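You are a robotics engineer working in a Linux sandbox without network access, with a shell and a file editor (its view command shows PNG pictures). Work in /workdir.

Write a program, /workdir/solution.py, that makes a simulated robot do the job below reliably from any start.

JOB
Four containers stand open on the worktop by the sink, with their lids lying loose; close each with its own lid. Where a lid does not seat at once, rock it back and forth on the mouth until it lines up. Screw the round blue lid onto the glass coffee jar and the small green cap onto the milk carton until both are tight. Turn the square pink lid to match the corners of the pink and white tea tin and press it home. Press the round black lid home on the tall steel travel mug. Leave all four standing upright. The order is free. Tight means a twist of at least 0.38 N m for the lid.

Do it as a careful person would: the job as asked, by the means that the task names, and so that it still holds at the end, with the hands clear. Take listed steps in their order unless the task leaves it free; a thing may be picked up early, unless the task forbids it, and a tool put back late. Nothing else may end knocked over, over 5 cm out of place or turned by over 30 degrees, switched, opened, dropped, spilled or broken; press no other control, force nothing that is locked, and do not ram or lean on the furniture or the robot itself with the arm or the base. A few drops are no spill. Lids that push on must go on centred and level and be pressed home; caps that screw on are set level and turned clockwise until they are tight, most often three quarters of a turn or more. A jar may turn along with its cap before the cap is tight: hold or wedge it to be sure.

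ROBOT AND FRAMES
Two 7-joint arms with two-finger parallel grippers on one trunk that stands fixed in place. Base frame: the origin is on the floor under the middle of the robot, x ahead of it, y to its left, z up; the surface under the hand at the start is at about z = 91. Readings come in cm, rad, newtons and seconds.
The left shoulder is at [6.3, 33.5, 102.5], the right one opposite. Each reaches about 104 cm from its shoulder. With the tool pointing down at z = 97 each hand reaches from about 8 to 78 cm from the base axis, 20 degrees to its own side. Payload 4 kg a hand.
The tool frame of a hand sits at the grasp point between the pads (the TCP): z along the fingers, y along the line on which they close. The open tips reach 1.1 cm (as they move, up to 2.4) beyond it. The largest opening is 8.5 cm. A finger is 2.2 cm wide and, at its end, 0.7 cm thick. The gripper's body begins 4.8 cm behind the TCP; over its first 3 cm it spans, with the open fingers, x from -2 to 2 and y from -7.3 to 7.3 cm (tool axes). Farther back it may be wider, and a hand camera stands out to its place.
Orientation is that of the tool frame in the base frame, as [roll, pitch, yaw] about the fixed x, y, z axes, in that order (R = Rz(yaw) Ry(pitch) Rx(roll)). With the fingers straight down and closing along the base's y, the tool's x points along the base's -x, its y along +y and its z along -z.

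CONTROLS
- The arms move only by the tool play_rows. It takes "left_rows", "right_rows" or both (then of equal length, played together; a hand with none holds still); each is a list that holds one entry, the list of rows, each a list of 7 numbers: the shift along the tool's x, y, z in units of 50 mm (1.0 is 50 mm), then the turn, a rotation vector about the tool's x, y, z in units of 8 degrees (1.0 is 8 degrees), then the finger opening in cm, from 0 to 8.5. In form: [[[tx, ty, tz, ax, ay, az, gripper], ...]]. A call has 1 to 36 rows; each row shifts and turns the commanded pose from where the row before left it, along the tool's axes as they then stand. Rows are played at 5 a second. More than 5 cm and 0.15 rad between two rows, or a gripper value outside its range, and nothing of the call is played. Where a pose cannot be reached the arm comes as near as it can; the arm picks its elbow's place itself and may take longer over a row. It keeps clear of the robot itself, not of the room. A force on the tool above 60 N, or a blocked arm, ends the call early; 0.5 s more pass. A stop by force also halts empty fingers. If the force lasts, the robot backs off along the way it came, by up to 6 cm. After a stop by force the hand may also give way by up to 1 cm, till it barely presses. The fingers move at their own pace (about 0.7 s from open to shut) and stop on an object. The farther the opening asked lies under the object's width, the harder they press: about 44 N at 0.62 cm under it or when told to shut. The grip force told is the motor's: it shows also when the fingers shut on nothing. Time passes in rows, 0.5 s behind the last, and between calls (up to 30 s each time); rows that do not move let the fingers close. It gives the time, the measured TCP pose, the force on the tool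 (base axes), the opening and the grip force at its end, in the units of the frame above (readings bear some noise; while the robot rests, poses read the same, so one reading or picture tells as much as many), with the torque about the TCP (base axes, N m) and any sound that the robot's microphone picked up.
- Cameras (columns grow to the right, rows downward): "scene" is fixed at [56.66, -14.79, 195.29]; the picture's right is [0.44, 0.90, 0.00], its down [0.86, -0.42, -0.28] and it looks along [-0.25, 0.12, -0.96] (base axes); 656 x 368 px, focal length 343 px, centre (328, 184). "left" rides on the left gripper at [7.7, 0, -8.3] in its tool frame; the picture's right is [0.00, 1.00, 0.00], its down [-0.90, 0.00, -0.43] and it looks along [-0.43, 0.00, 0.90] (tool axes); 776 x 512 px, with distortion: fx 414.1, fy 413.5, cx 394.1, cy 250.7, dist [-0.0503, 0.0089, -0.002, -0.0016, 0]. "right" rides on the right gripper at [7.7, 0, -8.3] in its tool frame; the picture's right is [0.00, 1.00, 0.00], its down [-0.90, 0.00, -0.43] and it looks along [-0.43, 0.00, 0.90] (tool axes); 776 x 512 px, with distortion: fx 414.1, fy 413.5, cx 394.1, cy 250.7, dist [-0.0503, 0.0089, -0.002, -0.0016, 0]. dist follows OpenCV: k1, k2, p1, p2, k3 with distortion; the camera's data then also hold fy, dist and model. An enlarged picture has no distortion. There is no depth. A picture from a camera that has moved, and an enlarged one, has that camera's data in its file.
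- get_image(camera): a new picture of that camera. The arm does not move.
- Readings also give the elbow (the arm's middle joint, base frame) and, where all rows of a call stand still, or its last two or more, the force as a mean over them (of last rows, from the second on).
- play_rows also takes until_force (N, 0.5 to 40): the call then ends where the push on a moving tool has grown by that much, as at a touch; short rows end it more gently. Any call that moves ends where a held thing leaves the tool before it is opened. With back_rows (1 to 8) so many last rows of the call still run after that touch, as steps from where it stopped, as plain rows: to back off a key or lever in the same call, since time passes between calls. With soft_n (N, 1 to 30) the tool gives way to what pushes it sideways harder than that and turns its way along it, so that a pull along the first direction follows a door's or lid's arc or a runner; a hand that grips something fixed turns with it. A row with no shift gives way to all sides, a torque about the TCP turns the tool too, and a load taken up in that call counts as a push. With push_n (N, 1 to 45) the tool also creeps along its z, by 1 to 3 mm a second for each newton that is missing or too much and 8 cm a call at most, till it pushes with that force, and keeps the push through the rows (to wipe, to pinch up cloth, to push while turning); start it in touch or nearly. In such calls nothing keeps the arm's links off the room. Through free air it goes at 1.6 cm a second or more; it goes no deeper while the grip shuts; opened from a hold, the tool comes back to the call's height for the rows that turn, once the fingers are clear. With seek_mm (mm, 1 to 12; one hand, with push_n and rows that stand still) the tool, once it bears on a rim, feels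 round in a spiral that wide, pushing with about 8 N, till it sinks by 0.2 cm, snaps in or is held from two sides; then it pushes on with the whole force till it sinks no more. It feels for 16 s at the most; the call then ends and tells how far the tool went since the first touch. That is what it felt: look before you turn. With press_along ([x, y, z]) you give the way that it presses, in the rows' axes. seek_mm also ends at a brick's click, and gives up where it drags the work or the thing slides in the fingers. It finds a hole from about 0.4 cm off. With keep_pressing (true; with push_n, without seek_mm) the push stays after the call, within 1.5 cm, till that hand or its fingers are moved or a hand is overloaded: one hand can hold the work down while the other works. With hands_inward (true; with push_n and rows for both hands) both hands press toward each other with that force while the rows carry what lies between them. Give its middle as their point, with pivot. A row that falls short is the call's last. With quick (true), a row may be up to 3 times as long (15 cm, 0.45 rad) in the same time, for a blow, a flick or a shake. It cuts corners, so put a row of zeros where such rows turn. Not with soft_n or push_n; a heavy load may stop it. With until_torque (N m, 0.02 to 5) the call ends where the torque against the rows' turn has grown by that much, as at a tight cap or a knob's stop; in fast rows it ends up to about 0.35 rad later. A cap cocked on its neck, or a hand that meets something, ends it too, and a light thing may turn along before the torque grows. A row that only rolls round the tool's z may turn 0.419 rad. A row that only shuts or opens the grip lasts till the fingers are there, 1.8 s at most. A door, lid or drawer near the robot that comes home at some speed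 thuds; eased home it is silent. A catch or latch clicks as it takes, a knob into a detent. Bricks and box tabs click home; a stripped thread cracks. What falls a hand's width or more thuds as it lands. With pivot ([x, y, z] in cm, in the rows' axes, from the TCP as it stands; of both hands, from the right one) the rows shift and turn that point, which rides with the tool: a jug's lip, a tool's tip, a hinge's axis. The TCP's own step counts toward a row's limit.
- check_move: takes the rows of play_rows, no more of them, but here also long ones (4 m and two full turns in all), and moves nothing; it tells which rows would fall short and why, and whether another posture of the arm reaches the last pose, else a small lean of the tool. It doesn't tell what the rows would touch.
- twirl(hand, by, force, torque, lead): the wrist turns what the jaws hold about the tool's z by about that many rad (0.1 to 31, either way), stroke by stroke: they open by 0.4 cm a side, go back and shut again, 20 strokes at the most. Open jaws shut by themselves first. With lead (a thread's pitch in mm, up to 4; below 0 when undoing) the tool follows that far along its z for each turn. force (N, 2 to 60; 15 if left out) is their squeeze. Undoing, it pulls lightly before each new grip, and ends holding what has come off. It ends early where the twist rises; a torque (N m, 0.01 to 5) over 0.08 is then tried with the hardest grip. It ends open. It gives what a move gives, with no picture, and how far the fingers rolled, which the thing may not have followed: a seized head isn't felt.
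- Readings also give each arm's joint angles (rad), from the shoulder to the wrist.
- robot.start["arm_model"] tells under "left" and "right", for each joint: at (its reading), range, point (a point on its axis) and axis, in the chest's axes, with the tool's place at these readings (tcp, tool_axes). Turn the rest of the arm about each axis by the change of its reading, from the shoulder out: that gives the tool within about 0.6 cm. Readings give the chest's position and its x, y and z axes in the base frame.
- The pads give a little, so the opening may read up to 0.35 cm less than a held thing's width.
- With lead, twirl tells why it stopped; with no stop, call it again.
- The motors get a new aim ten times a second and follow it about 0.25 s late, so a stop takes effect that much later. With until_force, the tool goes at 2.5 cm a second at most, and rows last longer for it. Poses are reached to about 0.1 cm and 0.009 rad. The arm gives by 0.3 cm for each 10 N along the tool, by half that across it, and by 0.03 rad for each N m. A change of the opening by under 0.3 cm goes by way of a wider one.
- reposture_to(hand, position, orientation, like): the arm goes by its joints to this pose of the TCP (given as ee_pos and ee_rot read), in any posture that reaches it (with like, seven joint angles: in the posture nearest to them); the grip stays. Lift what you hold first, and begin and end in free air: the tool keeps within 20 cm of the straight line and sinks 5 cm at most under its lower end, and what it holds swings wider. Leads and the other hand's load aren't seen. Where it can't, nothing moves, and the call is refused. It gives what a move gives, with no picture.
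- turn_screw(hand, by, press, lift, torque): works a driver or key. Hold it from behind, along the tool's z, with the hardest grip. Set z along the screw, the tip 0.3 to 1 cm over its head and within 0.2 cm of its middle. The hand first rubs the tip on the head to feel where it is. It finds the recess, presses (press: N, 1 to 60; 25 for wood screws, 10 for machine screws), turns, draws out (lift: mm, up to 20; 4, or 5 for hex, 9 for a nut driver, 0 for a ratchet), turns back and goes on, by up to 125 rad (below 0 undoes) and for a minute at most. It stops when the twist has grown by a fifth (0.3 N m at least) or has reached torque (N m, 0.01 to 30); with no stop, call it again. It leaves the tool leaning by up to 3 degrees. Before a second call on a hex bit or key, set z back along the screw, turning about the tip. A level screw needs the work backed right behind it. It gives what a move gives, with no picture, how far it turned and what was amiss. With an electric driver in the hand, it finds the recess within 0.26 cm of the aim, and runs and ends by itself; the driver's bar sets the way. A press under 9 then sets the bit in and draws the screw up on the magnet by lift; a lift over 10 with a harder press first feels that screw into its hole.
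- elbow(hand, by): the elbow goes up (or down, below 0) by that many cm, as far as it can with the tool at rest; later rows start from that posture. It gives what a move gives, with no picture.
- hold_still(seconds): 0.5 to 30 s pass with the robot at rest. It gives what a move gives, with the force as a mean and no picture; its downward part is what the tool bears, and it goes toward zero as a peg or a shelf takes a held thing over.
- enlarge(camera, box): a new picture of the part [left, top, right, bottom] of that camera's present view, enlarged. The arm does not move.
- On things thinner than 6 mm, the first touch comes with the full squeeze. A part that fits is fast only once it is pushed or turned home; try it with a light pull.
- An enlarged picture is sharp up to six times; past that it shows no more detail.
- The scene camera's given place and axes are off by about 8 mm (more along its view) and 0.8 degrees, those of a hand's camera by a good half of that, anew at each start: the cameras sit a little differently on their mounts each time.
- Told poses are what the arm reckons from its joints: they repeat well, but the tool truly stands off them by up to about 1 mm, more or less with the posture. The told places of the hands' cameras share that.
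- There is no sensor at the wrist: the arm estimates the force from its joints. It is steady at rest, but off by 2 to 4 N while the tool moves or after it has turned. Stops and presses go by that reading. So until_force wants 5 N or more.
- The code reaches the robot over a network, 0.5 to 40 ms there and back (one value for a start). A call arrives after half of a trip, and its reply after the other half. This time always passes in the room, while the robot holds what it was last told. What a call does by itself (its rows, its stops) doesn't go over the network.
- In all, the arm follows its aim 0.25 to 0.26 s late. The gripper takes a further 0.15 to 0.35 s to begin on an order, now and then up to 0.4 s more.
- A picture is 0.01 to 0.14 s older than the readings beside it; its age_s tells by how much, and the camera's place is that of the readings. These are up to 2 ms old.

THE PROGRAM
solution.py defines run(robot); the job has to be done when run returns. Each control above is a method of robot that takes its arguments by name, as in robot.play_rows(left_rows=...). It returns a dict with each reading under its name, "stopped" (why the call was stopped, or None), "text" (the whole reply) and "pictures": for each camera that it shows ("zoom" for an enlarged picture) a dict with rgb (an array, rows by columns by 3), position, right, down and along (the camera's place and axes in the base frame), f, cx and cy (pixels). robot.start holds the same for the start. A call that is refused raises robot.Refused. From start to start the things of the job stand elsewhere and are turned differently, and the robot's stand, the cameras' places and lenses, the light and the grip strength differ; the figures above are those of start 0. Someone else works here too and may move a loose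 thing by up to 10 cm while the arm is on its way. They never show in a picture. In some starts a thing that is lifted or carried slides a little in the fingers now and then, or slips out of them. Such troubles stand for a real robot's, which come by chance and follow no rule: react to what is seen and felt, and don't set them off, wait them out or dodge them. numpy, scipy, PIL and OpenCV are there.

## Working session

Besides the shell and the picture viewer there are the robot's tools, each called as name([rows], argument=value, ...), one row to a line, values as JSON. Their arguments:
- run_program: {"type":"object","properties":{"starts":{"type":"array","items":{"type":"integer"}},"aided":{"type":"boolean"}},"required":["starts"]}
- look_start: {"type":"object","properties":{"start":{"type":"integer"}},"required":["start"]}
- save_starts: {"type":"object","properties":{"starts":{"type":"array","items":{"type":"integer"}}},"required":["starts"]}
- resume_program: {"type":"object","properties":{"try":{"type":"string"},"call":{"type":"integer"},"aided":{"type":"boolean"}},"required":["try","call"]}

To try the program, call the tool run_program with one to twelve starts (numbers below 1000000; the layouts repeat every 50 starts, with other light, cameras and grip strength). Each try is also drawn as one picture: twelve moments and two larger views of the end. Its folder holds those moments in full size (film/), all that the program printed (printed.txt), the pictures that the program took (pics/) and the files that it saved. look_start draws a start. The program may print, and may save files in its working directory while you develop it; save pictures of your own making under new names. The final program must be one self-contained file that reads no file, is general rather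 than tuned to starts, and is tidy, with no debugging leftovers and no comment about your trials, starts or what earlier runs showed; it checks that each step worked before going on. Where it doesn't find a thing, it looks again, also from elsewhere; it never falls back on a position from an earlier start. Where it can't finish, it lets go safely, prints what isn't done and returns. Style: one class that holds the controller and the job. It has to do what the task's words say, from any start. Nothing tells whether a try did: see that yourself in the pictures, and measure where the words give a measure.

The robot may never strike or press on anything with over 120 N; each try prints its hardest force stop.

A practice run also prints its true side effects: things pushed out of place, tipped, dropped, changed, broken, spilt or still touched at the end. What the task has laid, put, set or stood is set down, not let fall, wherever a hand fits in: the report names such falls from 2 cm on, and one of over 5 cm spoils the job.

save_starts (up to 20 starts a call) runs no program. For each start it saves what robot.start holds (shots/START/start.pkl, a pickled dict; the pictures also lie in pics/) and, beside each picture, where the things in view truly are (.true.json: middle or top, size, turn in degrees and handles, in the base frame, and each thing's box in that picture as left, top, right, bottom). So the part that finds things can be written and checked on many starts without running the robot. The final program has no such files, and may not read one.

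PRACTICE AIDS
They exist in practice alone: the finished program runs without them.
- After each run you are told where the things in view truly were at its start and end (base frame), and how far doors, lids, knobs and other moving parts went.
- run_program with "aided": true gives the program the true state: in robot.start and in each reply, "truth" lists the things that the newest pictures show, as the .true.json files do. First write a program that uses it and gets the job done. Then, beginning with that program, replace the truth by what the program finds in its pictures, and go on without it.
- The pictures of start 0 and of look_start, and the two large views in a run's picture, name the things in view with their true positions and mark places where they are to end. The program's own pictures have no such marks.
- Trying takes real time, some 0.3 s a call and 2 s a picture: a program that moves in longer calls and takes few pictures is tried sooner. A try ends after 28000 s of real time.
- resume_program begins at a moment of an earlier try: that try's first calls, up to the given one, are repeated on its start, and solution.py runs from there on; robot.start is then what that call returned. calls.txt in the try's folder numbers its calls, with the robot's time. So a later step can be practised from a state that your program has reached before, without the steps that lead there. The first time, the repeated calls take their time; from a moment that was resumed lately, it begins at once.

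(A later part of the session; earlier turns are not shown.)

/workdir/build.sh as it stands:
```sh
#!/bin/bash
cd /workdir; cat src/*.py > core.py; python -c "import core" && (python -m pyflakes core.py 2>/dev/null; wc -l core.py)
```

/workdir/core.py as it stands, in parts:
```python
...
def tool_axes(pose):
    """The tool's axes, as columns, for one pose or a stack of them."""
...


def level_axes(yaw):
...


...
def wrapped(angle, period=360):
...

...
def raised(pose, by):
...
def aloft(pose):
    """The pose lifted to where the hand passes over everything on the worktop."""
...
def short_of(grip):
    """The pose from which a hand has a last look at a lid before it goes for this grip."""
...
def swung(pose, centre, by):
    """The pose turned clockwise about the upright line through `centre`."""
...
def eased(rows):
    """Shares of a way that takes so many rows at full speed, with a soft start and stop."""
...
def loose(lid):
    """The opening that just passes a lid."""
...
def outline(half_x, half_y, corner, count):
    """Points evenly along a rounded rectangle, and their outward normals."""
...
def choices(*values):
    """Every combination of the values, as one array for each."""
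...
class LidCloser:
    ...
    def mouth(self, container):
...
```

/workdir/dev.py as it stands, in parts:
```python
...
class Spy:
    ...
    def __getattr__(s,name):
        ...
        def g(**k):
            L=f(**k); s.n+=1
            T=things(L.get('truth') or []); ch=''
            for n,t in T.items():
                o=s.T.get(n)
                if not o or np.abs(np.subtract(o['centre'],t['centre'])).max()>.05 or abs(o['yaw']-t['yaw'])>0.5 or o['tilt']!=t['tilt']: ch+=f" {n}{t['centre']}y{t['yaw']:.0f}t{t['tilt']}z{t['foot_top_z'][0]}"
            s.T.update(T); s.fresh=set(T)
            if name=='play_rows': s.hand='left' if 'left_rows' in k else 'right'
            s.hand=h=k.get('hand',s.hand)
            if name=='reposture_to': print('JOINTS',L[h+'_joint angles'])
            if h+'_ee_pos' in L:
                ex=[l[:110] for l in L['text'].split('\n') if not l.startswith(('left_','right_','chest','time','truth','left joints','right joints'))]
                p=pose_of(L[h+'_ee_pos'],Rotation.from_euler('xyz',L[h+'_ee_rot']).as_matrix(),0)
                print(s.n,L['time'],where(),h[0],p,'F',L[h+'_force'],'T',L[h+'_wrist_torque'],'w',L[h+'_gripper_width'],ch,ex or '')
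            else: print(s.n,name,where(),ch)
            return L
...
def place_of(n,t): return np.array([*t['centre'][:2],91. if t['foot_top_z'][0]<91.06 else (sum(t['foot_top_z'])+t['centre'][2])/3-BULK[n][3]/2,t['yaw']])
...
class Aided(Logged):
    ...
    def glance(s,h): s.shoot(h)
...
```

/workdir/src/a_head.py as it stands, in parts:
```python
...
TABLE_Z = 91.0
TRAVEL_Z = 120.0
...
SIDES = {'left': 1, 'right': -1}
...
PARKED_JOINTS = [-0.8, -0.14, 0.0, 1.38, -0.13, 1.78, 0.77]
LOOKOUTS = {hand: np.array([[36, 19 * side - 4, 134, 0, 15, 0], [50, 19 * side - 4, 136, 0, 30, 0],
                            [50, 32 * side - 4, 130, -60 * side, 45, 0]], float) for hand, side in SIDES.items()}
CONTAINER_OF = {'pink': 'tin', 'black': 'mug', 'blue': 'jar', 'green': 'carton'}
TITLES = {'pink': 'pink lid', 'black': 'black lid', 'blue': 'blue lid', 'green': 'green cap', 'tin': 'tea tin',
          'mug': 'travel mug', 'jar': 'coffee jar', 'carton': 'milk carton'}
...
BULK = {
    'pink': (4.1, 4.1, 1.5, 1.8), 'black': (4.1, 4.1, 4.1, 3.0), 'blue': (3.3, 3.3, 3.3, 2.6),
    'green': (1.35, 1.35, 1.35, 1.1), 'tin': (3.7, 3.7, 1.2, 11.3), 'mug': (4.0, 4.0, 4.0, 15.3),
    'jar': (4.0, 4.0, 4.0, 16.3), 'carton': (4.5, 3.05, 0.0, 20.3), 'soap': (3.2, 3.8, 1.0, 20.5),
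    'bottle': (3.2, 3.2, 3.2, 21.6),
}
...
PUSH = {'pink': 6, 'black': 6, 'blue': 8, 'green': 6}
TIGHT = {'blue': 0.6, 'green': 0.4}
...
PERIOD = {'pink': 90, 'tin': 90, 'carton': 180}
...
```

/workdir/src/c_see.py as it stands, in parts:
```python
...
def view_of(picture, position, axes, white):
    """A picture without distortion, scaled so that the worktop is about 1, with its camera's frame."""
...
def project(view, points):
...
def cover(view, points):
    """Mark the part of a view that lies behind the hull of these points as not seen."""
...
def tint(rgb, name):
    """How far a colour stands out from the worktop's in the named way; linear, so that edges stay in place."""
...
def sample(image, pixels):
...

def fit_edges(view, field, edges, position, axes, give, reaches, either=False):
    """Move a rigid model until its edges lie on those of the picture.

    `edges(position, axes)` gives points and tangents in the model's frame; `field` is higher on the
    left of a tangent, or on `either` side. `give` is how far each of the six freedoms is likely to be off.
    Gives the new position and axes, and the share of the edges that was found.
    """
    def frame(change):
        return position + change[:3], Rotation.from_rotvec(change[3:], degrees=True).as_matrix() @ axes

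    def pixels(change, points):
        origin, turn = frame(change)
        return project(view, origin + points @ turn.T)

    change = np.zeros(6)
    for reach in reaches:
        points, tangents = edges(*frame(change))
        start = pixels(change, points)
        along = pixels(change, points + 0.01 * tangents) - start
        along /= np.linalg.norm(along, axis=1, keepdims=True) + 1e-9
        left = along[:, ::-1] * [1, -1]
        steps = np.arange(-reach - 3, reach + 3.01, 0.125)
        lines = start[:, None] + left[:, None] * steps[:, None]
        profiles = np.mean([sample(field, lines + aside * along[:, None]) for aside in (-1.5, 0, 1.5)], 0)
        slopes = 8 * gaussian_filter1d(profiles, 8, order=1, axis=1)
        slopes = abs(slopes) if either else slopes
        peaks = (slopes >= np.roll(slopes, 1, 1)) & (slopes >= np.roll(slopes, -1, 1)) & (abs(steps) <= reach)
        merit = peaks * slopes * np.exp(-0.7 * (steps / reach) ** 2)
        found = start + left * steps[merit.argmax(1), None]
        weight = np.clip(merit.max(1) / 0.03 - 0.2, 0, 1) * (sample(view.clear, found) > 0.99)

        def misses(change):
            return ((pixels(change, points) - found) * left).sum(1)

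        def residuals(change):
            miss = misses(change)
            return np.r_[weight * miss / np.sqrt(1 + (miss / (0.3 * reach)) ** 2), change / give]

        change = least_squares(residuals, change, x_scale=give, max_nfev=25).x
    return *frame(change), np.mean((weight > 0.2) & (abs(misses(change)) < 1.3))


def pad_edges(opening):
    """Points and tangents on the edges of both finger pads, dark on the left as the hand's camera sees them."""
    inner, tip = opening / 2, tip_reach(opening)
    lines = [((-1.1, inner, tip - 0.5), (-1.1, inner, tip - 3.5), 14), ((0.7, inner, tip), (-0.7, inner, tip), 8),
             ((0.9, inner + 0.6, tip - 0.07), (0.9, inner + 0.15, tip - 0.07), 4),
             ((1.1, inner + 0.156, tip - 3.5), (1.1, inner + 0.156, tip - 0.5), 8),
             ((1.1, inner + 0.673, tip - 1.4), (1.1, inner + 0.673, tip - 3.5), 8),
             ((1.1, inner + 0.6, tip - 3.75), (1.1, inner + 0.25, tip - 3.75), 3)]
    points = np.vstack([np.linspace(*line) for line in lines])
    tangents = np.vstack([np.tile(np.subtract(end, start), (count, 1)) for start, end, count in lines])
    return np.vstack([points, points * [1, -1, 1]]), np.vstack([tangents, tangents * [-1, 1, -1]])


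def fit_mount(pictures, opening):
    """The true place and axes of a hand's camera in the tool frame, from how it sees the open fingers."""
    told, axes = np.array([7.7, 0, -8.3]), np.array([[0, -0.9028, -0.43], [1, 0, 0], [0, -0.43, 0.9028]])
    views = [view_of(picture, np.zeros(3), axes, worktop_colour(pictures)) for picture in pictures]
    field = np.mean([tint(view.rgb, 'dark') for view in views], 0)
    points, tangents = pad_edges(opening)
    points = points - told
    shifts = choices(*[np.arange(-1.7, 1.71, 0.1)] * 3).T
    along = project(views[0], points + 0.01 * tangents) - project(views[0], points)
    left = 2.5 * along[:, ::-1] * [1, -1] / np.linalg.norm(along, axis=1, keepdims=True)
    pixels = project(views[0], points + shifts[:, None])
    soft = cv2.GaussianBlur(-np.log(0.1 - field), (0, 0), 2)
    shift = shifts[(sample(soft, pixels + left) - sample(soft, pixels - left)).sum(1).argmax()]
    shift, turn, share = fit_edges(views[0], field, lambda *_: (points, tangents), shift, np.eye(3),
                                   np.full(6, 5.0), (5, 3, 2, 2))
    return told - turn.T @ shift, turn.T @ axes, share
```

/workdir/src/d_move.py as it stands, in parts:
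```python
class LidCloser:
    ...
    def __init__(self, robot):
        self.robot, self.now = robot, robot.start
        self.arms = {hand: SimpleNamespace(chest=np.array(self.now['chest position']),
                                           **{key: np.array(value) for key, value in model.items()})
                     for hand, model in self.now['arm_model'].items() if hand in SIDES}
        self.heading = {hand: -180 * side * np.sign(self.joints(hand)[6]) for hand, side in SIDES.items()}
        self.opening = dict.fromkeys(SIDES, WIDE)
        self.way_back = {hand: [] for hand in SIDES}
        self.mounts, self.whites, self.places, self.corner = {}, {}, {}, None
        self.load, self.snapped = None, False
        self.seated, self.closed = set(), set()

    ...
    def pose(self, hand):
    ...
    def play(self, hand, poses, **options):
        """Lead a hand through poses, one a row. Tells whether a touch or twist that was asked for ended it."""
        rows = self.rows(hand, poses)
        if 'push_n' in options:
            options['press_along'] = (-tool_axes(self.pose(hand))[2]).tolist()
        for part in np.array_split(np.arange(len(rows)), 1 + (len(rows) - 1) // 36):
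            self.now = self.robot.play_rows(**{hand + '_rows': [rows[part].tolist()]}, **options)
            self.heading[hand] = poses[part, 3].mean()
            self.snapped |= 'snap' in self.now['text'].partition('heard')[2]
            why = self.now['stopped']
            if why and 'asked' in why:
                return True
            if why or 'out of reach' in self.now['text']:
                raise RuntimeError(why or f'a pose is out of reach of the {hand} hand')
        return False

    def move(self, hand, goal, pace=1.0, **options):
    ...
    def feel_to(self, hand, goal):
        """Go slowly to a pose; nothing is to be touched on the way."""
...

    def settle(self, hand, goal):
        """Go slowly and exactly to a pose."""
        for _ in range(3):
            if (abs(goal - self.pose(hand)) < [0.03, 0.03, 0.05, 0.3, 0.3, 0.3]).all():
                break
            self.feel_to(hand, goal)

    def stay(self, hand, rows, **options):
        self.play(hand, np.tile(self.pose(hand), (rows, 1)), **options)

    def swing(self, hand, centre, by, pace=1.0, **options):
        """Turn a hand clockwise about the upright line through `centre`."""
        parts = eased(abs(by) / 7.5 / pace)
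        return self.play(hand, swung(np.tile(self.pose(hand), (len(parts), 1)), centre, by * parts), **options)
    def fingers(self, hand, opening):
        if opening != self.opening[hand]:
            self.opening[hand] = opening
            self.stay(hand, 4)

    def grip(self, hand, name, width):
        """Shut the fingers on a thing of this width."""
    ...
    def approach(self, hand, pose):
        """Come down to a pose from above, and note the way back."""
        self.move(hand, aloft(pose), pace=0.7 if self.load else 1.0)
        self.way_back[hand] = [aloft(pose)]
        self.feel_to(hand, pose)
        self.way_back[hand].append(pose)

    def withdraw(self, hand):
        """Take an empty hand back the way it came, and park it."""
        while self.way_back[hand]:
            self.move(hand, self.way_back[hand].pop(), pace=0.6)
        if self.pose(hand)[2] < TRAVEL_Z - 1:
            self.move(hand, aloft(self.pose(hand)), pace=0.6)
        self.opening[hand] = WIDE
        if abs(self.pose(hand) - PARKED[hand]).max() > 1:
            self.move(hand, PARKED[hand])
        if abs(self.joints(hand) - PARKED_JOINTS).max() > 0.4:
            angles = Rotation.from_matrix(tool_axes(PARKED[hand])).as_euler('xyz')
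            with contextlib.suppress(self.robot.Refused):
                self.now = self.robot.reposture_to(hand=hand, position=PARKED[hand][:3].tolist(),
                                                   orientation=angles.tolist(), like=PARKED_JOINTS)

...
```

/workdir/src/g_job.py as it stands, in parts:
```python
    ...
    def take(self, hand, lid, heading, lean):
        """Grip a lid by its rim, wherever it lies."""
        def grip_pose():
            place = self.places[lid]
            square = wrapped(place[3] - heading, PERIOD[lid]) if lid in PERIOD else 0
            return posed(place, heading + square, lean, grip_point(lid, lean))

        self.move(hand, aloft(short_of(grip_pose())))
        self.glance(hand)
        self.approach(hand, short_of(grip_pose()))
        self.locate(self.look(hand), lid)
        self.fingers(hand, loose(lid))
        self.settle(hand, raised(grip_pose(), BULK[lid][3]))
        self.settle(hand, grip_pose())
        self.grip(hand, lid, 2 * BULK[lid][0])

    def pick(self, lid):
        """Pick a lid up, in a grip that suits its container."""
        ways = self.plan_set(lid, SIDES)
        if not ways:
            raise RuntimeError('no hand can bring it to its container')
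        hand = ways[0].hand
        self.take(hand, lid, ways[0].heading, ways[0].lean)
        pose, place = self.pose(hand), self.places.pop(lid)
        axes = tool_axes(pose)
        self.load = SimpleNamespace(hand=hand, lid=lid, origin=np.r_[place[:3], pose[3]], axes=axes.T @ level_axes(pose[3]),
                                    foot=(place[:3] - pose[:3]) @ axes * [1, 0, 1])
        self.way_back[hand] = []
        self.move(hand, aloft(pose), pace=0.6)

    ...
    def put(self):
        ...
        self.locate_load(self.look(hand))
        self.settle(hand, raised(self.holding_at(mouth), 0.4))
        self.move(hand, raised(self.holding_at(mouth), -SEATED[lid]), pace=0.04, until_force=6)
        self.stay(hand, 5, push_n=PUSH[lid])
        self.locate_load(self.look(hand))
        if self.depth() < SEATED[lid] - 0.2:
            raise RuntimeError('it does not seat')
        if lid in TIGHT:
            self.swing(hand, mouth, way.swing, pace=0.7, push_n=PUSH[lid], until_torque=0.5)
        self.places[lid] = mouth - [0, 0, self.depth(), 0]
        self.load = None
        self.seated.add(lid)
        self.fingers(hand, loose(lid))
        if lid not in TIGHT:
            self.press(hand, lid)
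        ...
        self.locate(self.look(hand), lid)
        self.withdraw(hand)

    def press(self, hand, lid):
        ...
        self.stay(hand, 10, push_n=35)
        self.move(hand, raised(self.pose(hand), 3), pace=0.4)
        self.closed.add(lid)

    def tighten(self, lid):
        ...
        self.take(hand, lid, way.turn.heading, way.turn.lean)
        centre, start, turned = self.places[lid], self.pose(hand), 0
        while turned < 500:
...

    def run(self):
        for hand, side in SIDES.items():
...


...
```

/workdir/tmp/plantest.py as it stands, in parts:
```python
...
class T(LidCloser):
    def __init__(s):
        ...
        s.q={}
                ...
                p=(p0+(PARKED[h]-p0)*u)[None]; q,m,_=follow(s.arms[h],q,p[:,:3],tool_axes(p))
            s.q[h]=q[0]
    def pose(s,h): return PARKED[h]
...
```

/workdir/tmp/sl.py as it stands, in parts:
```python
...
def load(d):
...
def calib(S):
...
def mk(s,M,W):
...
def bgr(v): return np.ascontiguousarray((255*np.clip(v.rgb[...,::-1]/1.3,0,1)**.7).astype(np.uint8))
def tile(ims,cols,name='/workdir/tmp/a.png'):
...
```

View /workdir/tmp/a.png

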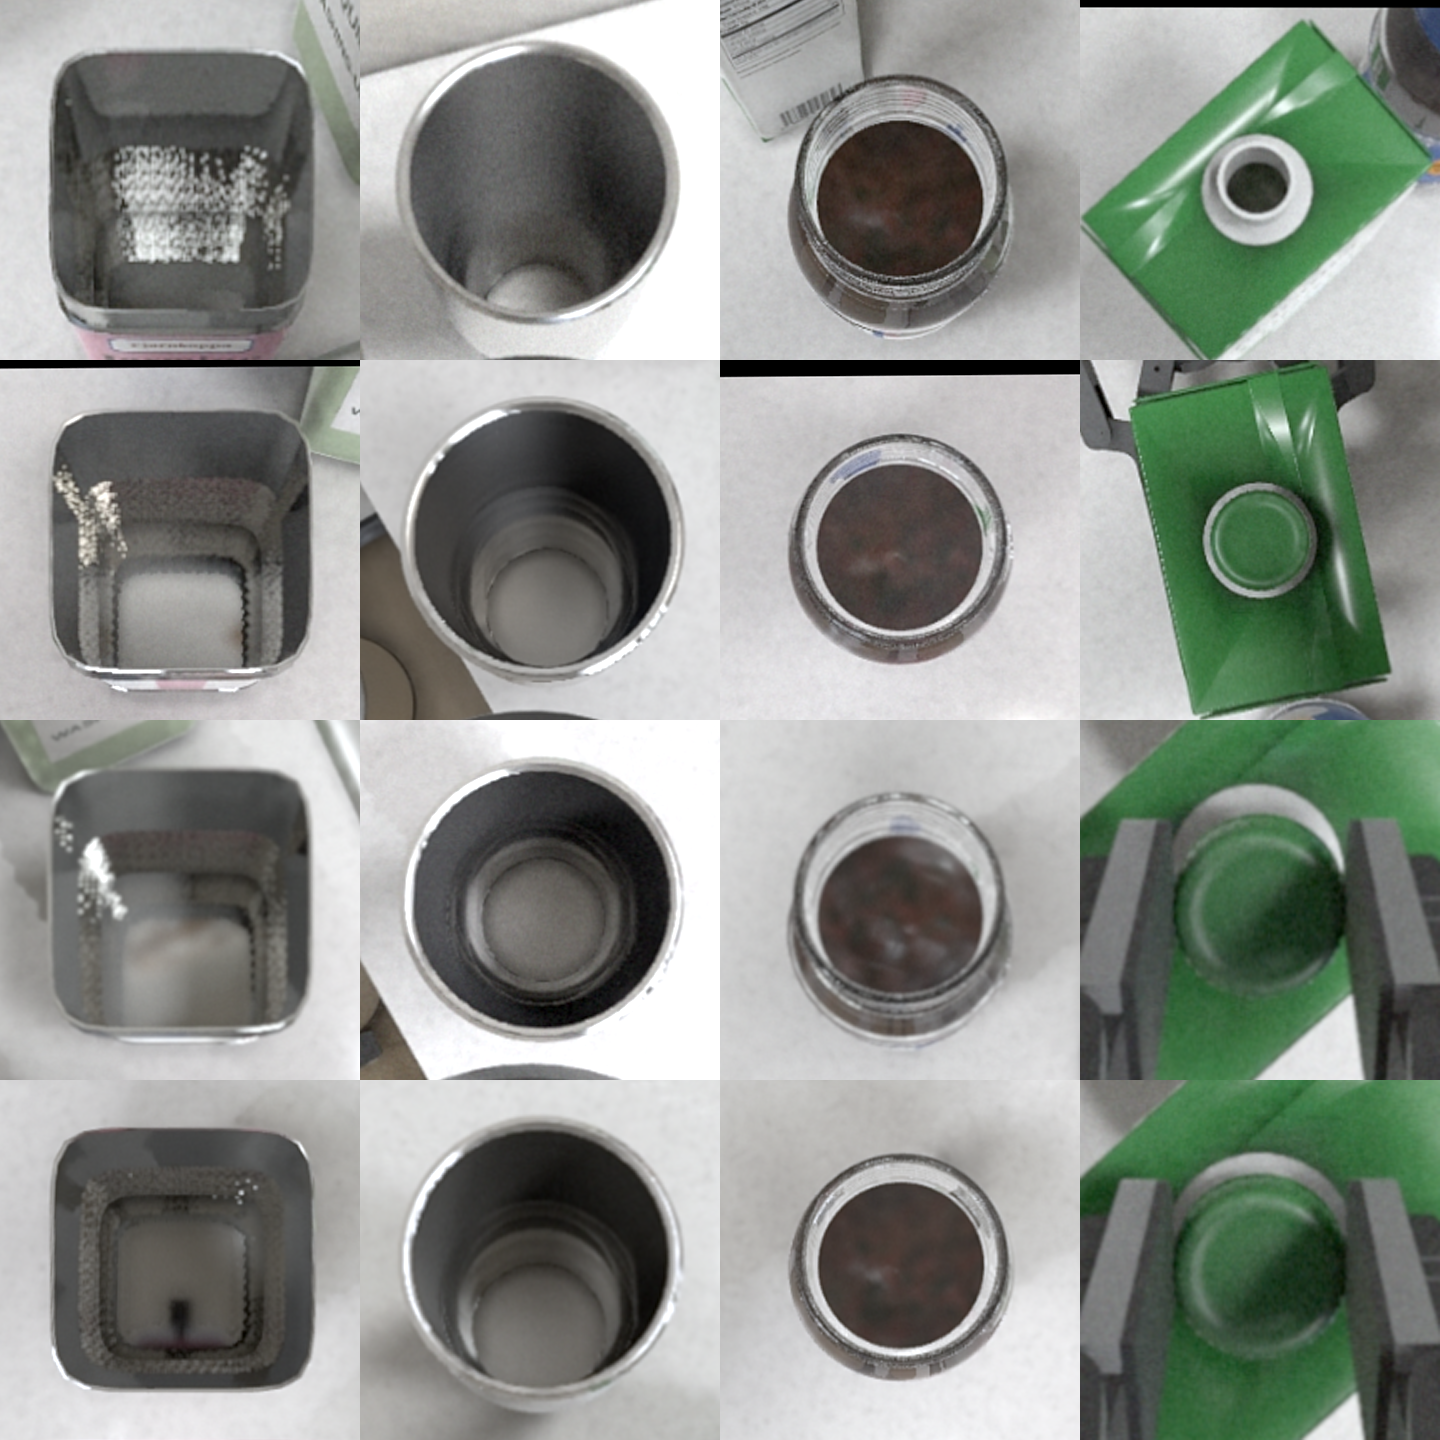

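```bash
cd /workdir && python - <<'E'
a=open('src/a_head.py').read()
a+='''
# The outer edges of each lid, as (half width, corner radius, height).
PROFILES = {
    'pink': [(4.08, 1.6, 0.05), (4.05, 1.6, 1.3), (3.8, 1.4, 1.75)],
    'black': [(3.5, 3.5, 0.0), (4.1, 4.1, 0.8), (4.1, 4.1, 2.1), (3.7, 3.7, 3.0)],
    'blue': [(3.24, 3.24, 0.0), (3.19, 3.19, 2.3), (2.95, 2.95, 2.6)],
    'green': [(1.35, 1.35, 0.0), (1.33, 1.33, 0.85), (1.1, 1.1, 1.1)],
}

# The edges round each mouth: a tint, and (half width, corner radius, height, +1 if the tint is inside).
RIMS = {
    'tin': ('dark', [(3.58, 1.25, 11.3, 1)]),
    'mug': ('dark', [(3.58, 3.58, 15.2, 1)]),
    'jar': ('dark', [(2.97, 2.97, 16.2, 1), (2.7, 2.7, 16.2, -1), (2.7, 2.7, 12.3, 1)]),
    'carton': ('green', [(1.59, 1.59, 19.3, -1)]),
}
'''
open('src/a_head.py','w').write(a)
c=open('src/c_see.py').read()
c=c.replace('''def fit_edges(''','''def leftward(view, points, tangents):
    """Unit steps in the picture to the left of these edges."""
    along = project(view, points + 0.01 * tangents) - project(view, points)
    return along[:, ::-1] * [1, -1] / (np.linalg.norm(along, axis=1, keepdims=True) + 1e-9)


def best_shift(view, field, points, tangents, shifts):
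    """The shift that lays most of these edges on steps of `field`, with its higher side on their left."""
    left, pixels = 2 * leftward(view, points, tangents), project(view, points + shifts[:, None])
    soft = cv2.GaussianBlur(field, (0, 0), 1.5)
    steps = np.tanh((sample(soft, pixels + left) - sample(soft, pixels - left)) / 0.25)
    return shifts[(steps * sample(view.clear, pixels)).sum(1).argmax()]


def fit_edges(''')
c=c.replace('''give, reaches, either=False):''','''give, reaches):''').replace('''`field` is higher on the
    left of a tangent, or on `either` side. `give`''','''`field` is higher on the
    left of a tangent. `give`''').replace("        slopes = abs(slopes) if either else slopes\n","")
c=c.replace('''        points, tangents = edges(*frame(change))
        start = pixels(change, points)
        along = pixels(change, points + 0.01 * tangents) - start
        along /= np.linalg.norm(along, axis=1, keepdims=True) + 1e-9
        left = along[:, ::-1] * [1, -1]
''','''        origin, turn = frame(change)
        points, tangents = edges(origin, turn)
        start, left = pixels(change, points), leftward(view, origin + points @ turn.T, tangents @ turn.T)
        along = left[:, ::-1] * [-1, 1]
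''')
c=c.replace('''        weight = np.clip(merit.max(1) / 0.03 - 0.2, 0, 1) * (sample(view.clear, found) > 0.99)
''','''        seen = sample(view.clear, found) > 0.99
        weight = np.clip(merit.max(1) / 0.03 - 0.2, 0, 1) * seen
''').replace("np.mean((weight > 0.2) & (abs(misses(change)) < 1.3))","np.sum((weight > 0.2) & (abs(misses(change)) < 1.3)) / max(seen.sum(), 0.6 * len(seen))")
c=c.replace('''def pad_edges(''','''def ring(half, corner, height, count):
    """Points round a level rounded square, and their counterclockwise tangents."""
    points, normals = outline(half, half, corner, count)
    return np.c_[points, np.full(count, height)], np.c_[-normals[:, 1], normals[:, 0], np.zeros(count)]


def silhouette(view, lid, position, axes):
    """Points and tangents, in a lid's own frame, along the outline that it shows in a view."""
    points = np.vstack([ring(*edge, 96)[0] for edge in PROFILES[lid]])
    pixels = project(view, position + points @ axes.T).astype(np.float32)
    hull = cv2.convexHull(pixels, clockwise=True, returnPoints=False)[:, 0]
    hull = np.r_[hull, hull[0]]
    along = np.r_[0, np.cumsum(np.linalg.norm(np.diff(pixels[hull], axis=0), axis=1))]
    part, index = np.modf(np.interp((np.arange(140) + 0.5) * along[-1] / 140, along, np.arange(len(hull))))
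    tangents = np.diff(points[hull], axis=0)[index.astype(int)]
    return points[hull[index.astype(int)]] + part[:, None] * tangents, tangents


def rim_edges(container):
    """Points and tangents round a container's mouth, in its own frame."""
    rings = [(ring(*edge, 80), sign) for *edge, sign in RIMS[container][1]]
    return np.vstack([edge[0] for edge, _ in rings]), np.vstack([edge[1] * sign for edge, sign in rings])


def fit_place(view, name, place, give_z=0.001):
    """Measure a lid or a mouth that is within 1 cm of a place: its exact place, and the share of its edges found."""
    def edges(position, axes):
        if name in RIMS:
            return rim_edges(name)
        points, tangents = silhouette(view, name, position, axes)
        if name == 'green' and abs(place[2] - TABLE_Z - BULK['carton'][3]) < 1:
            flange, along = rim_edges('carton')
            return np.vstack([points, flange - [0, 0, position[2] - TABLE_Z]]), np.vstack([tangents, along])
        return points, tangents

    field, fits = tint(view.rgb, RIMS[name][0] if name in RIMS else name), []
    shifts = choices(np.arange(-1, 1.01, 0.08), np.arange(-1, 1.01, 0.08), [0]).T
    square = PERIOD.get(name) == 90
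    for yaw in place[3] + np.array([0, -7, 7] if square else [0]):
        axes = level_axes(yaw)
        points, tangents = edges(place[:3], axes)
        start = place[:3] + best_shift(view, field, place[:3] + points @ axes.T, tangents @ axes.T, shifts)
        give = np.array([1, 1, give_z, 0.01, 0.01, 10 if square else 0.01])
        position, axes, share = fit_edges(view, field, edges, start, axes, give, (4, 3, 2))
        fits.append((np.r_[position, np.degrees(np.arctan2(axes[1, 0], axes[0, 0]))], share))
    return max(fits, key=lambda fit: fit[1])


def fit_held(view, lid, foot, axes):
    """Measure a lid between the fingers, from a view in the tool's frame: its foot, its axes and the share found."""
    def edges(position, turn):
        return silhouette(view, lid, position, turn)

    field, (points, tangents) = tint(view.rgb, lid), edges(foot, axes)
    shifts = choices(np.arange(-1, 1.01, 0.05), [0], np.arange(-1, 1.01, 0.05)).T
    foot = foot + best_shift(view, field, foot + points @ axes.T, tangents @ axes.T, shifts)
    return fit_edges(view, field, edges, foot, axes, np.array([0.3, 0.1, 0.3, 0.1, 0.5, 0.5]), (5, 3, 2))


def pad_edges(''')
i=c.index("    shifts = choices(*[np.arange(-1.7"); j=c.index("    shift, turn, share = fit_edges(views[0]")
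c=c[:i]+'''    shift = best_shift(views[0], -0.2 * np.log(0.1 - field), points, tangents, choices(*[np.arange(-1.7, 1.71, 0.1)] * 3).T)
'''+c[j:]
c=c.replace("'dark'","'black'")
open('src/c_see.py','w').write(c)
a=open('src/a_head.py').read().replace("'dark'","'black'"); open('src/a_head.py','w').write(a)
E
./build.sh
cat > tmp/fine.py <<'E'
import sys; sys.path.insert(0,'/workdir/tmp')
from sl import *
from collections import defaultdict
R=defaultdict(list); ims=defaultdict(list)
def draw(v,P,txt):
    px=project(v,P); c=px.mean(0); r=abs(px-c).max()*1.25; k=150/r
    im=cv2.warpAffine(bgr(v),np.array([[k,0,150-k*c[0]],[0,k,150-k*c[1]]]),(300,300),flags=cv2.INTER_CUBIC)
    for q in (px[::2]-c)*k+150: cv2.circle(im,tuple(np.round(q*8).astype(int)),6,(0,255,255),-1,cv2.LINE_AA,3)
    cv2.putText(im,txt,(2,12),0,.42,(0,0,255),1); return im
for d in sorted(sum([glob.glob('runs/'+a+'*') for a in sys.argv[1].split(',')],[])):
    S=load(d); M,W=calib(S); seen=set(); order=iter(CONTAINER_OF); last=None
    for k,s in enumerate(S):
        if not s['places']: continue
        v=mk(s,M,W); T={n:place_of(n,t) for n,t in s['T'].items()}; L=s['load']; pic,p,w=s['shot']; A=tool_axes(p)
        if L:
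            m=M[s['cam']]; u=view_of(pic,m[0],m[1],W[s['cam']]); l=L['lid']
            f,ax,sh=fit_held(u,l,L['foot'],L['axes']); e=level_axes(p[3]).T@(p[:3]+A@f-T[l][:3]); rv=Rotation.from_matrix(L['axes'].T@ax).as_rotvec(degrees=True)
            R['held '+l].append((d[-3:],s['n'],np.r_[e,rv[1:],sh])); ims['held'].append(draw(u,f+silhouette(u,l,f,ax)[0]@ax.T,f"{d[-3:]} {s['n']} {e} {sh:.2f}"))
            cover(v,p[:3]+(f+silhouette(u,l,f,ax)[0]@ax.T)@A.T)
        for n in TITLES:
            if n not in s['fresh'] or (L and n==L['lid']): continue
            top=T[n][:3]+[0,0,BULK[n][3]]; px=project(v,top); dist=np.linalg.norm(top-v.position)
            if abs(px[0]-390)>70 or not 40<px[1]<400 or dist>33 or sample(v.clear,px[None])[0]<1: continue
            if n in RIMS and any(np.linalg.norm((T[l]-T[n])[:2])<2 for l in CONTAINER_OF): continue
            q,sh=fit_place(v,n,T[n]+[.4,-.3,0,4],0.001 if n in RIMS or 'z' not in sys.argv else 1); e=level_axes(p[3]).T@(q-T[n])[:3]
            key=n+(' on' if T[n][2]>92 else ''); R[key].append((d[-3:],s['n'],np.r_[e,0,wrapped(q[3]-T[n][3],90)*(PERIOD.get(n)==90),sh]))
            P=rim_edges(n)[0] if n in RIMS else silhouette(v,n,q[:3],level_axes(q[3]))[0]
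            ims['rim' if n in RIMS else 'lid'].append(draw(v,q[:3]+P@level_axes(q[3]).T,f"{d[-3:]} {s['n']} {e} {sh:.2f}"))
for k,r in sorted(R.items()):
    E=np.array([x[2] for x in r]); print(f'{k:12}',len(r),'mean',E.mean(0),'sd',E.std(0),'max',abs(E[:,:5]).max(0),'minshare %.2f'%E[:,5].min())
    if 'v' in sys.argv:
        for x in r: print('    ',*x)
for k,i in ims.items(): tile(i[:30],6,f'/workdir/tmp/{k}.png')
E
time python tmp/fine.py 014 z
```

```text
1000 core.py
black        4 mean [-0.01 -0.03 -0.06  0.    0.    0.82] sd [0.03 0.03 0.03 0.   0.   0.04] max [0.04 0.06 0.11 0.   0.  ] minshare 0.76
black on     4 mean [ 0.04  0.02 -0.11  0.    0.    0.96] sd [0.05 0.05 0.01 0.   0.   0.07] max [0.07 0.08 0.13 0.   0.  ] minshare 0.83
blue         4 mean [-0.01 -0.02  0.07  0.    0.    0.93] sd [0.02 0.03 0.04 0.   0.   0.07] max [0.03 0.07 0.12 0.   0.  ] minshare 0.85
blue on      13 mean [0.02 0.01 0.06 0.   0.   0.95] sd [0.06 0.05 0.06 0.   0.   0.06] max [0.12 0.12 0.16 0.   0.  ] minshare 0.81
carton       1 mean [0.03 0.05 0.   0.   0.   0.61] sd [0. 0. 0. 0. 0. 0.] max [0.03 0.05 0.   0.   0.  ] minshare 0.61
green        1 mean [-0.09  0.03 -0.71  0.    0.    1.  ] sd [0. 0. 0. 0. 0. 0.] max [0.09 0.03 0.71 0.   0.  ] minshare 1.00
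green on     3 mean [-0.05  0.01 -0.46  0.    0.    0.85] sd [0.05 0.02 0.07 0.   0.   0.12] max [0.12 0.04 0.56 0.   0.  ] minshare 0.69
held black   12 mean [-0.03 -0.01 -0.1  -0.11 -0.01  0.7 ] sd [0.03 0.04 0.08 0.12 0.05 0.03] max [0.07 0.09 0.18 0.33 0.07] minshare 0.65
held blue    12 mean [ 0.   -0.02  0.17 -0.09  0.01  0.68] sd [0.06 0.04 0.06 0.1  0.02 0.09] max [0.12 0.12 0.25 0.3  0.05] minshare 0.56
held green   3 mean [-0.29  0.06 -0.32 -0.01 -0.01  0.42] sd [0.31 0.04 0.43 0.01 0.01 0.19] max [0.72 0.1  0.91 0.02 0.02] minshare 0.21
held pink    12 mean [-0.2  -0.01 -0.35  0.11 -0.04  0.7 ] sd [0.07 0.05 0.07 0.08 0.07 0.1 ] max [0.29 0.09 0.45 0.25 0.15] minshare 0.48
jar          4 mean [ 0.05 -0.01 -0.    0.    0.    0.69] sd [0.03 0.02 0.   0.   0.   0.06] max [0.1  0.03 0.   0.   0.  ] minshare 0.59
mug          4 mean [ 0.03 -0.02  0.    0.    0.    0.86] sd [0.04 0.05 0.   0.   0.   0.08] max [0.07 0.07 0.   0.   0.  ] minshare 0.72
pink         4 mean [-0.13 -0.02 -0.72  0.    0.2   0.95] sd [0.11 0.04 0.06 0.   0.26 0.03] max [0.29 0.05 0.77 0.   0.6 ] minshare 0.91
pink on      5 mean [-0.04 -0.03 -1.39  0.   -0.27  0.94] sd [0.29 0.07 0.17 0.   0.46 0.08] max [0.51 0.12 1.56 0.   0.73] minshare 0.79
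tin          4 mean [ 0.02 -0.02 -0.    0.    0.06  0.74] sd [0.03 0.04 0.   0.   0.59 0.05] max [0.07 0.08 0.   0.   0.94] minshare 0.69
real	0m11.958s
user	0m11.100s
sys	0m1.487s
```

```bash
cd /workdir && python - <<'E'
import cv2,numpy as np
a=cv2.imread('tmp/held.png'); b=cv2.imread('tmp/lid.png'); c=cv2.imread('tmp/rim.png')
def t(im,k): return im[k//6*300:k//6*300+300,k%6*300:k%6*300+300]
ims=[t(a,k) for k in(0,3,6,9,10,12)]+[t(b,k) for k in (0,1,2,4,8,9)]+[t(c,k) for k in (0,1,2,3,4,6)]
cv2.imwrite('tmp/a.png',np.vstack([np.hstack(ims[i:i+6]) for i in(0,6,12)]))
E
```

```text
(no output)
```

View /workdir/tmp/a.png

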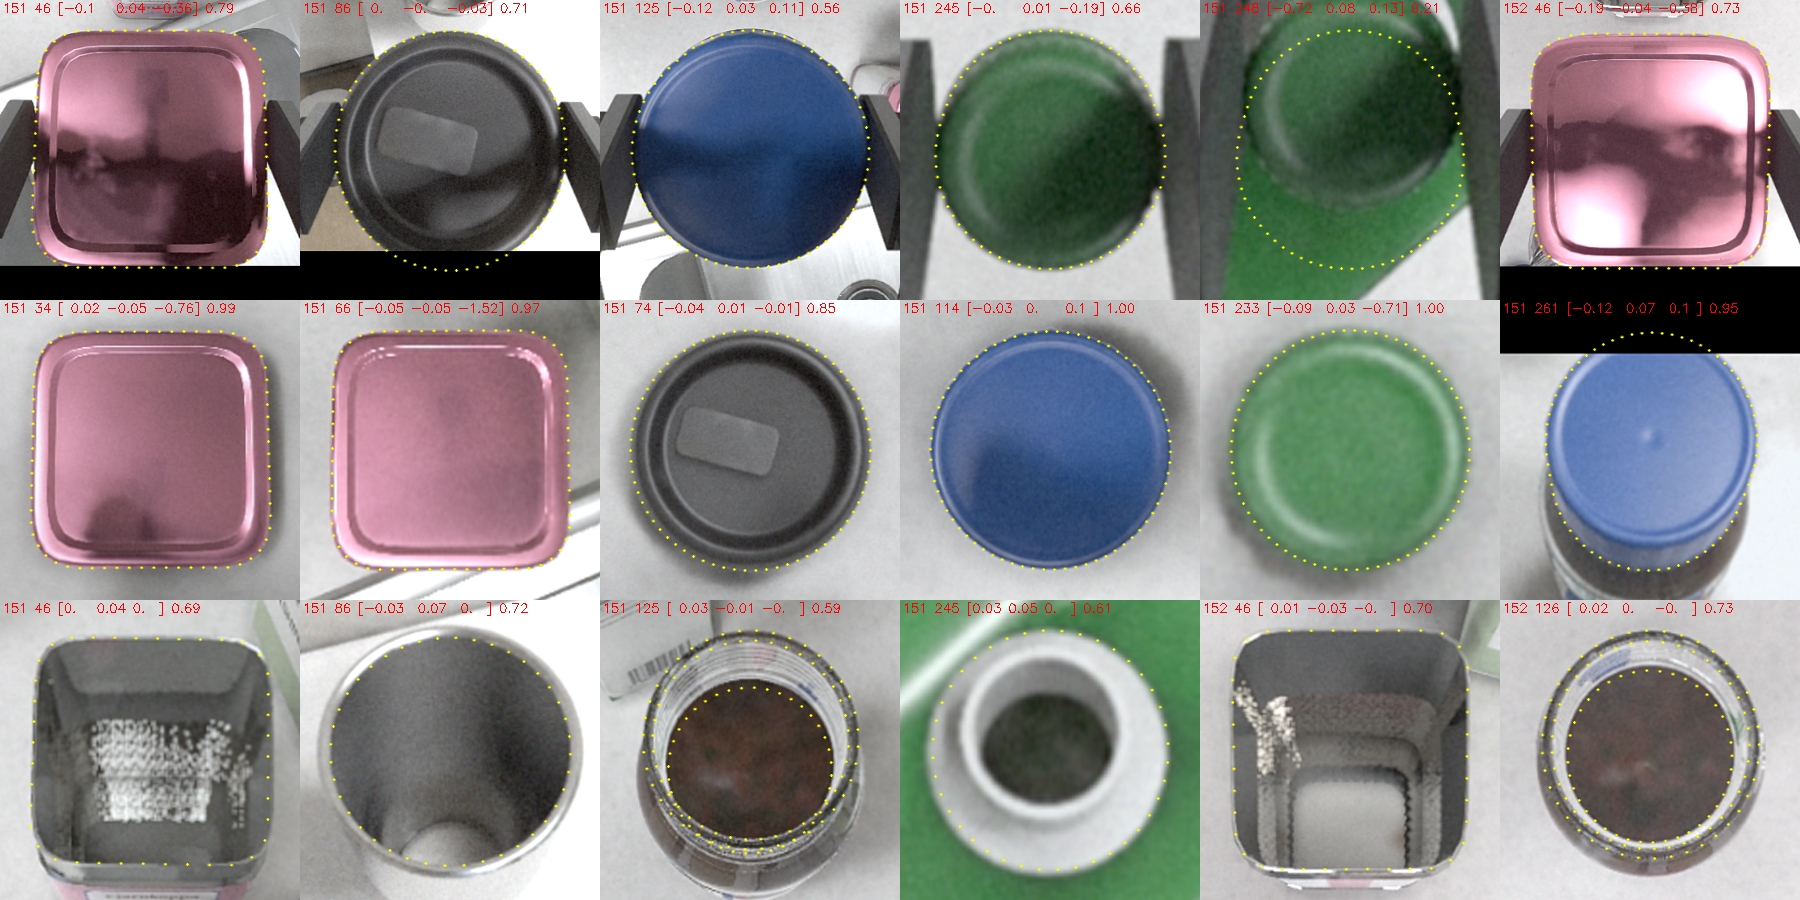

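```bash
cd /workdir && python - <<'E'
d=open('src/d_move.py').read()
i=d.index('    def settle('); j=d.index('    def stay(')
d=d[:i]+'''    def settle(self, hand, goal):
        """Go slowly and exactly to a pose."""
        self.feel_to(hand, goal)
        for _ in range(3):
            miss = goal - self.pose(hand)
            off = abs(miss) > [0.04, 0.04, 0.08, 0.6, 0.6, 0.6]
            if not off.any():
                break
            if np.linalg.norm(miss[:3]) > 1:
                raise RuntimeError(f'the {hand} hand falls short of its aim')
            self.play(hand, self.pose(hand)[None] + 0.6 * miss * off)

'''+d[j:]
d=d.replace("""            if why or 'out of reach' in self.now['text']:
                raise RuntimeError(why or f'a pose is out of reach of the {hand} hand')
""","""            if why or 'out of reach' in self.now['text']:
                raise RuntimeError(why or f'a pose is out of reach of the {hand} hand')
""")
d=d.replace("            self.stay(hand, 4)","            self.stay(hand, 2)")
d=d.replace("        self.seated, self.closed = set(), set()","        self.seated, self.closed, self.turned = set(), set(), {}")
d=d.replace("""        self.move(hand, aloft(pose), pace=0.7 if self.load else 1.0)
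        self.way_back[hand] = [aloft(pose)]
        self.feel_to(hand, pose)
        self.way_back[hand].append(pose)
""","""        self.move(hand, aloft(pose), pace=0.7 if self.load else 1.0)
        if pose[2] < TRAVEL_Z:
            self.glance(hand)
            self.feel_to(hand, pose)
        self.way_back[hand] = pose
""")
d=d.replace("""        while self.way_back[hand]:
            self.move(hand, self.way_back[hand].pop(), pace=0.6)
""","""        if hand in self.way_back:
            self.move(hand, self.way_back.pop(hand), pace=0.4)
""").replace("self.way_back = {hand: [] for hand in SIDES}","self.way_back = {}")
open('src/d_move.py','w').write(d)
g=open('src/g_job.py').read()
g=g.replace("""        self.move(hand, aloft(short_of(grip_pose())))
        self.glance(hand)
""","").replace("self.way_back[hand] = []","del self.way_back[hand]")
g=g.replace("self.move(hand, raised(self.pose(hand), 3), pace=0.4)","self.move(hand, raised(self.pose(hand), 5), pace=0.4)")
i=g.index("        centre, start, turned ="); j=g.index("        self.withdraw(hand)\n        self.fingers(holder")
g=g[:i]+"        self.screw(hand, lid, way.turn.swing)\n"+g[j:]
g=g.replace("""    def run(self):""",'''    def screw(self, hand, lid, swing):
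        """Turn a gripped lid stroke by stroke, until it has borne the twist that makes it tight."""
        centre, start = self.places[lid], self.pose(hand)
        while True:
            stiff = self.swing(hand, centre, swing, pace=0.6, push_n=PUSH[lid], until_torque=TIGHT[lid] + 0.25)
            self.turned[lid] += start[3] - self.pose(hand)[3]
            if stiff:
                self.swing(hand, centre, 10, pace=0.3)
            twist = self.twist(hand, centre)
            self.fingers(hand, loose(lid))
            twist -= self.twist(hand, centre)
            print('twist', twist, self.turned[lid])
            back = start[3] - self.pose(hand)[3]
            parts = eased(back / 7.5)
            self.play(hand, swung(np.tile(start, (len(parts), 1)), centre, back * (1 - parts)))
            if twist > TIGHT[lid] or self.turned[lid] > 400 or (stiff and back < 20):
                self.closed.add(lid)
                return
            self.grip(hand, lid, 2 * BULK[lid][0])

    def run(self):''')
g=g.replace("""until_torque=0.5)
""","""until_torque=0.7)
            self.turned[lid] = mouth[3] - self.pose(hand)[3]
""")
open('src/g_job.py','w').write(g)
a=open('src/a_head.py').read()
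a=a.replace("[36, 19 * side - 4, 134, 0, 15, 0], [50, 19 * side - 4, 136, 0, 30, 0]","[38, 17 * side - 5, 135, 0, 24, 0], [55, 17 * side - 5, 135, 0, 34, 0]")
a=a.replace("[(4.08, 1.6, 0.05), (4.05, 1.6, 1.3), (3.8, 1.4, 1.75)]","[(3.9, 1.6, 0.05), (3.9, 1.6, 1.3), (3.7, 1.4, 1.75)]")
open('src/a_head.py','w').write(a)
v=open('dev.py').read().replace("'left joints','right joints'","'left joints','right joints','head pan'").replace("l[:110] for l","l[:110].replace('the commanded pose is now the measured one','') for l"); open('dev.py','w').write(v)
t=open('tmp/plantest.py').read().replace("s.q[h]=q[0]","s.q[h]=np.array(PARKED_JOINTS)"); open('tmp/plantest.py','w').write(t)
E
./build.sh; python tmp/lk.py | grep -v "^\[\|^ \[" | sed -n '1,4p;9,12p'; python tmp/plantest.py
```

```text
1011 core.py
left [132. 124. 518.   0.  68.   0.] [-3.05  1.05  3.05  2.53  3.05  2.04 -3.05] miss 489.95 gap -5.3 slack 0.00 elbow [39.8  28.24 77.81]
left [166. 124. 518.   0.  88.   0.] [ 3.05 -1.14 -2.54  2.53 -3.05  2.04  1.75] miss 512.34 gap -5.3 slack 0.00 elbow [-27.78  28.24  77.81]
left [ 156.  156.  508. -120.  110.    0.] [ 2.3  -2.2   1.58  1.63  3.05  2.04  1.83] miss 505.75 gap -5.3 slack 0.00 elbow [-16.7   58.48  77.81]
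right [ 132. -144.  518.    0.   68.    0.] [-1.04  1.6   3.05  2.53  3.05  2.04  3.05] miss 482.62 gap -5.3 slack 0.00 elbow [ 39.95 -34.17  77.58]
right [[-0.8  -0.14  0.    1.38 -0.13  1.78  0.77]] [0.]
left [ 38.  12. 135.   0.  24.   0.] [-0.02  0.23 -1.3   0.82  0.69  2.01 -0.88] miss 2.12 gap 5.4 slack 0.04 elbow [ 14.82  34.17 143.64]
left [ 55.  12. 135.   0.  34.   0.] [ 0.13  0.44 -1.16  0.65  0.99  1.82 -0.7 ] miss 0.00 gap 4.6 slack 0.04 elbow [ 23.25  31.73 140.88]
left [ 38.  12. 135.   0.  24.   0.] [-0.02  0.23 -1.3   0.82  0.69  2.01 -0.88] miss 0.00 gap 4.6 slack 0.04 elbow [ 14.84  34.18 143.64]
{'left': array([-0.8 , -0.14,  0.  ,  1.38, -0.13,  1.78,  0.77]), 'right': array([-0.8 , -0.14,  0.  ,  1.38, -0.13,  1.78,  0.77])}
0 HOLD l [-100, 0, 80, 10, 0] T 15 112 75 r2.2 c3.8 | HOLD r [0, 0, 62, 16, 0] T 40 -22 75 r3.0 c4.6 2s
1 HOLD r [70, 0, 87, 10, 0] T 28 -55 40 r2.8 c7.3 | HOLD l [0, 0, 75, 7, 0] T 28 90 120 r4.5 c3.1 2s
2 HOLD l [-30, 0, 87, 7, 0] T 15 8 75 r2.8 c3.7 | HOLD l [-180, 0, 75, 7, 0] T 28 68 75 r4.4 c4.3 2s
3 HOLD l [-20, 0, 87, 7, 0] T 15 22 75 r2.5 c3.9 | HOLD r [90, 45, 88, 12, 1] T 28 8 75 r6.9 c5.8 2s
4 HOLD r [80, 0, 80, 10, 0] T 15 -68 75 r2.2 c4.9 | HOLD l [-180, 0, 62, 16, 0] T 40 98 75 r3.1 c5.2 2s
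5 HOLD r [0, 180, -68, 10, 0] T 15 5 40 r1.5 c9.1 | HOLD r [90, 60, 45, 16, 1] T 52 -55 40 r2.2 c7.8 2s
6 HOLD l [-30, 0, 87, 7, 0] T 15 8 75 r2.8 c3.7 | HOLD l [-270, 45, 75, 12, 1] T 15 90 120 r5.9 c4.7 2s
7 HOLD l [-30, 0, 56, 7, 0] T 0 -10 40 r0.9 c9.2 | HOLD l [-180, 0, 75, 10, 0] T 15 68 75 r3.3 c3.3 2s
8 HOLD l [-30, 0, 80, 7, 0] T 15 -10 40 r2.9 c4.2 | HOLD l [-90, 75, 88, 12, 1] T 52 68 75 r6.9 c6.4 3s
9 HOLD r [70, 0, 73, 10, 0] T 15 -70 40 r1.6 c5.2 | HOLD r [90, 75, 45, 16, 1] T 40 -85 40 r2.0 c7.2 2s
10 HOLD l [-90, 0, 87, 10, 0] T 40 65 40 r2.4 c5.5 | HOLD r [0, 0, 75, 7, 0] T 40 -25 40 r4.0 c4.9 2s
11 HOLD r [70, 0, 64, 10, 0] T 28 -70 40 r1.5 c7.6 | HOLD l [-270, 30, 75, 12, 1] T 15 90 120 r5.9 c4.8 2s
12 HOLD r [90, 0, 80, 7, 0] T 15 -52 75 r2.5 c4.6 | HOLD l [-270, 45, 75, 12, 1] T 15 90 120 r6.0 c4.8 2s
13 HOLD r [90, 0, 80, 7, 0] T 15 -52 75 r2.5 c4.0 | HOLD l [0, 0, 62, 16, 0] T 40 80 40 r2.8 c4.7 2s
14 HOLD l [-30, 0, 73, 7, 0] T 15 -10 40 r1.8 c5.0 | HOLD r [90, 30, 60, 16, 1] T 28 -22 75 r2.8 c6.6 2s
15 HOLD l [-100, 0, 87, 10, 0] T 28 65 40 r2.8 c5.0 | HOLD r [90, -30, 60, 12, 1] T 15 -22 75 r3.7 c5.3 2s
16 HOLD l [-20, 0, 87, 7, 0] T 15 22 75 r2.5 c7.2 | HOLD l [90, 15, 75, 12, 1] T 28 90 120 r4.7 c5.1 2s
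17 HOLD r [90, 0, 80, 10, 0] T 28 -38 75 r2.1 c4.2 | HOLD l [90, -30, 88, 12, 1] T 40 68 75 r5.2 c8.6 2s
18 HOLD r [20, 0, 87, 7, 0] T 28 20 40 r1.8 c5.2 | HOLD r [-90, 45, 60, 16, 1] T 40 -40 40 r2.8 c6.8 2s
19 HOLD l [-20, 0, 87, 7, 0] T 28 5 40 r2.8 c4.9 | HOLD r [-90, 30, 75, 16, 1] T 40 22 75 r2.5 c7.1 2s
```

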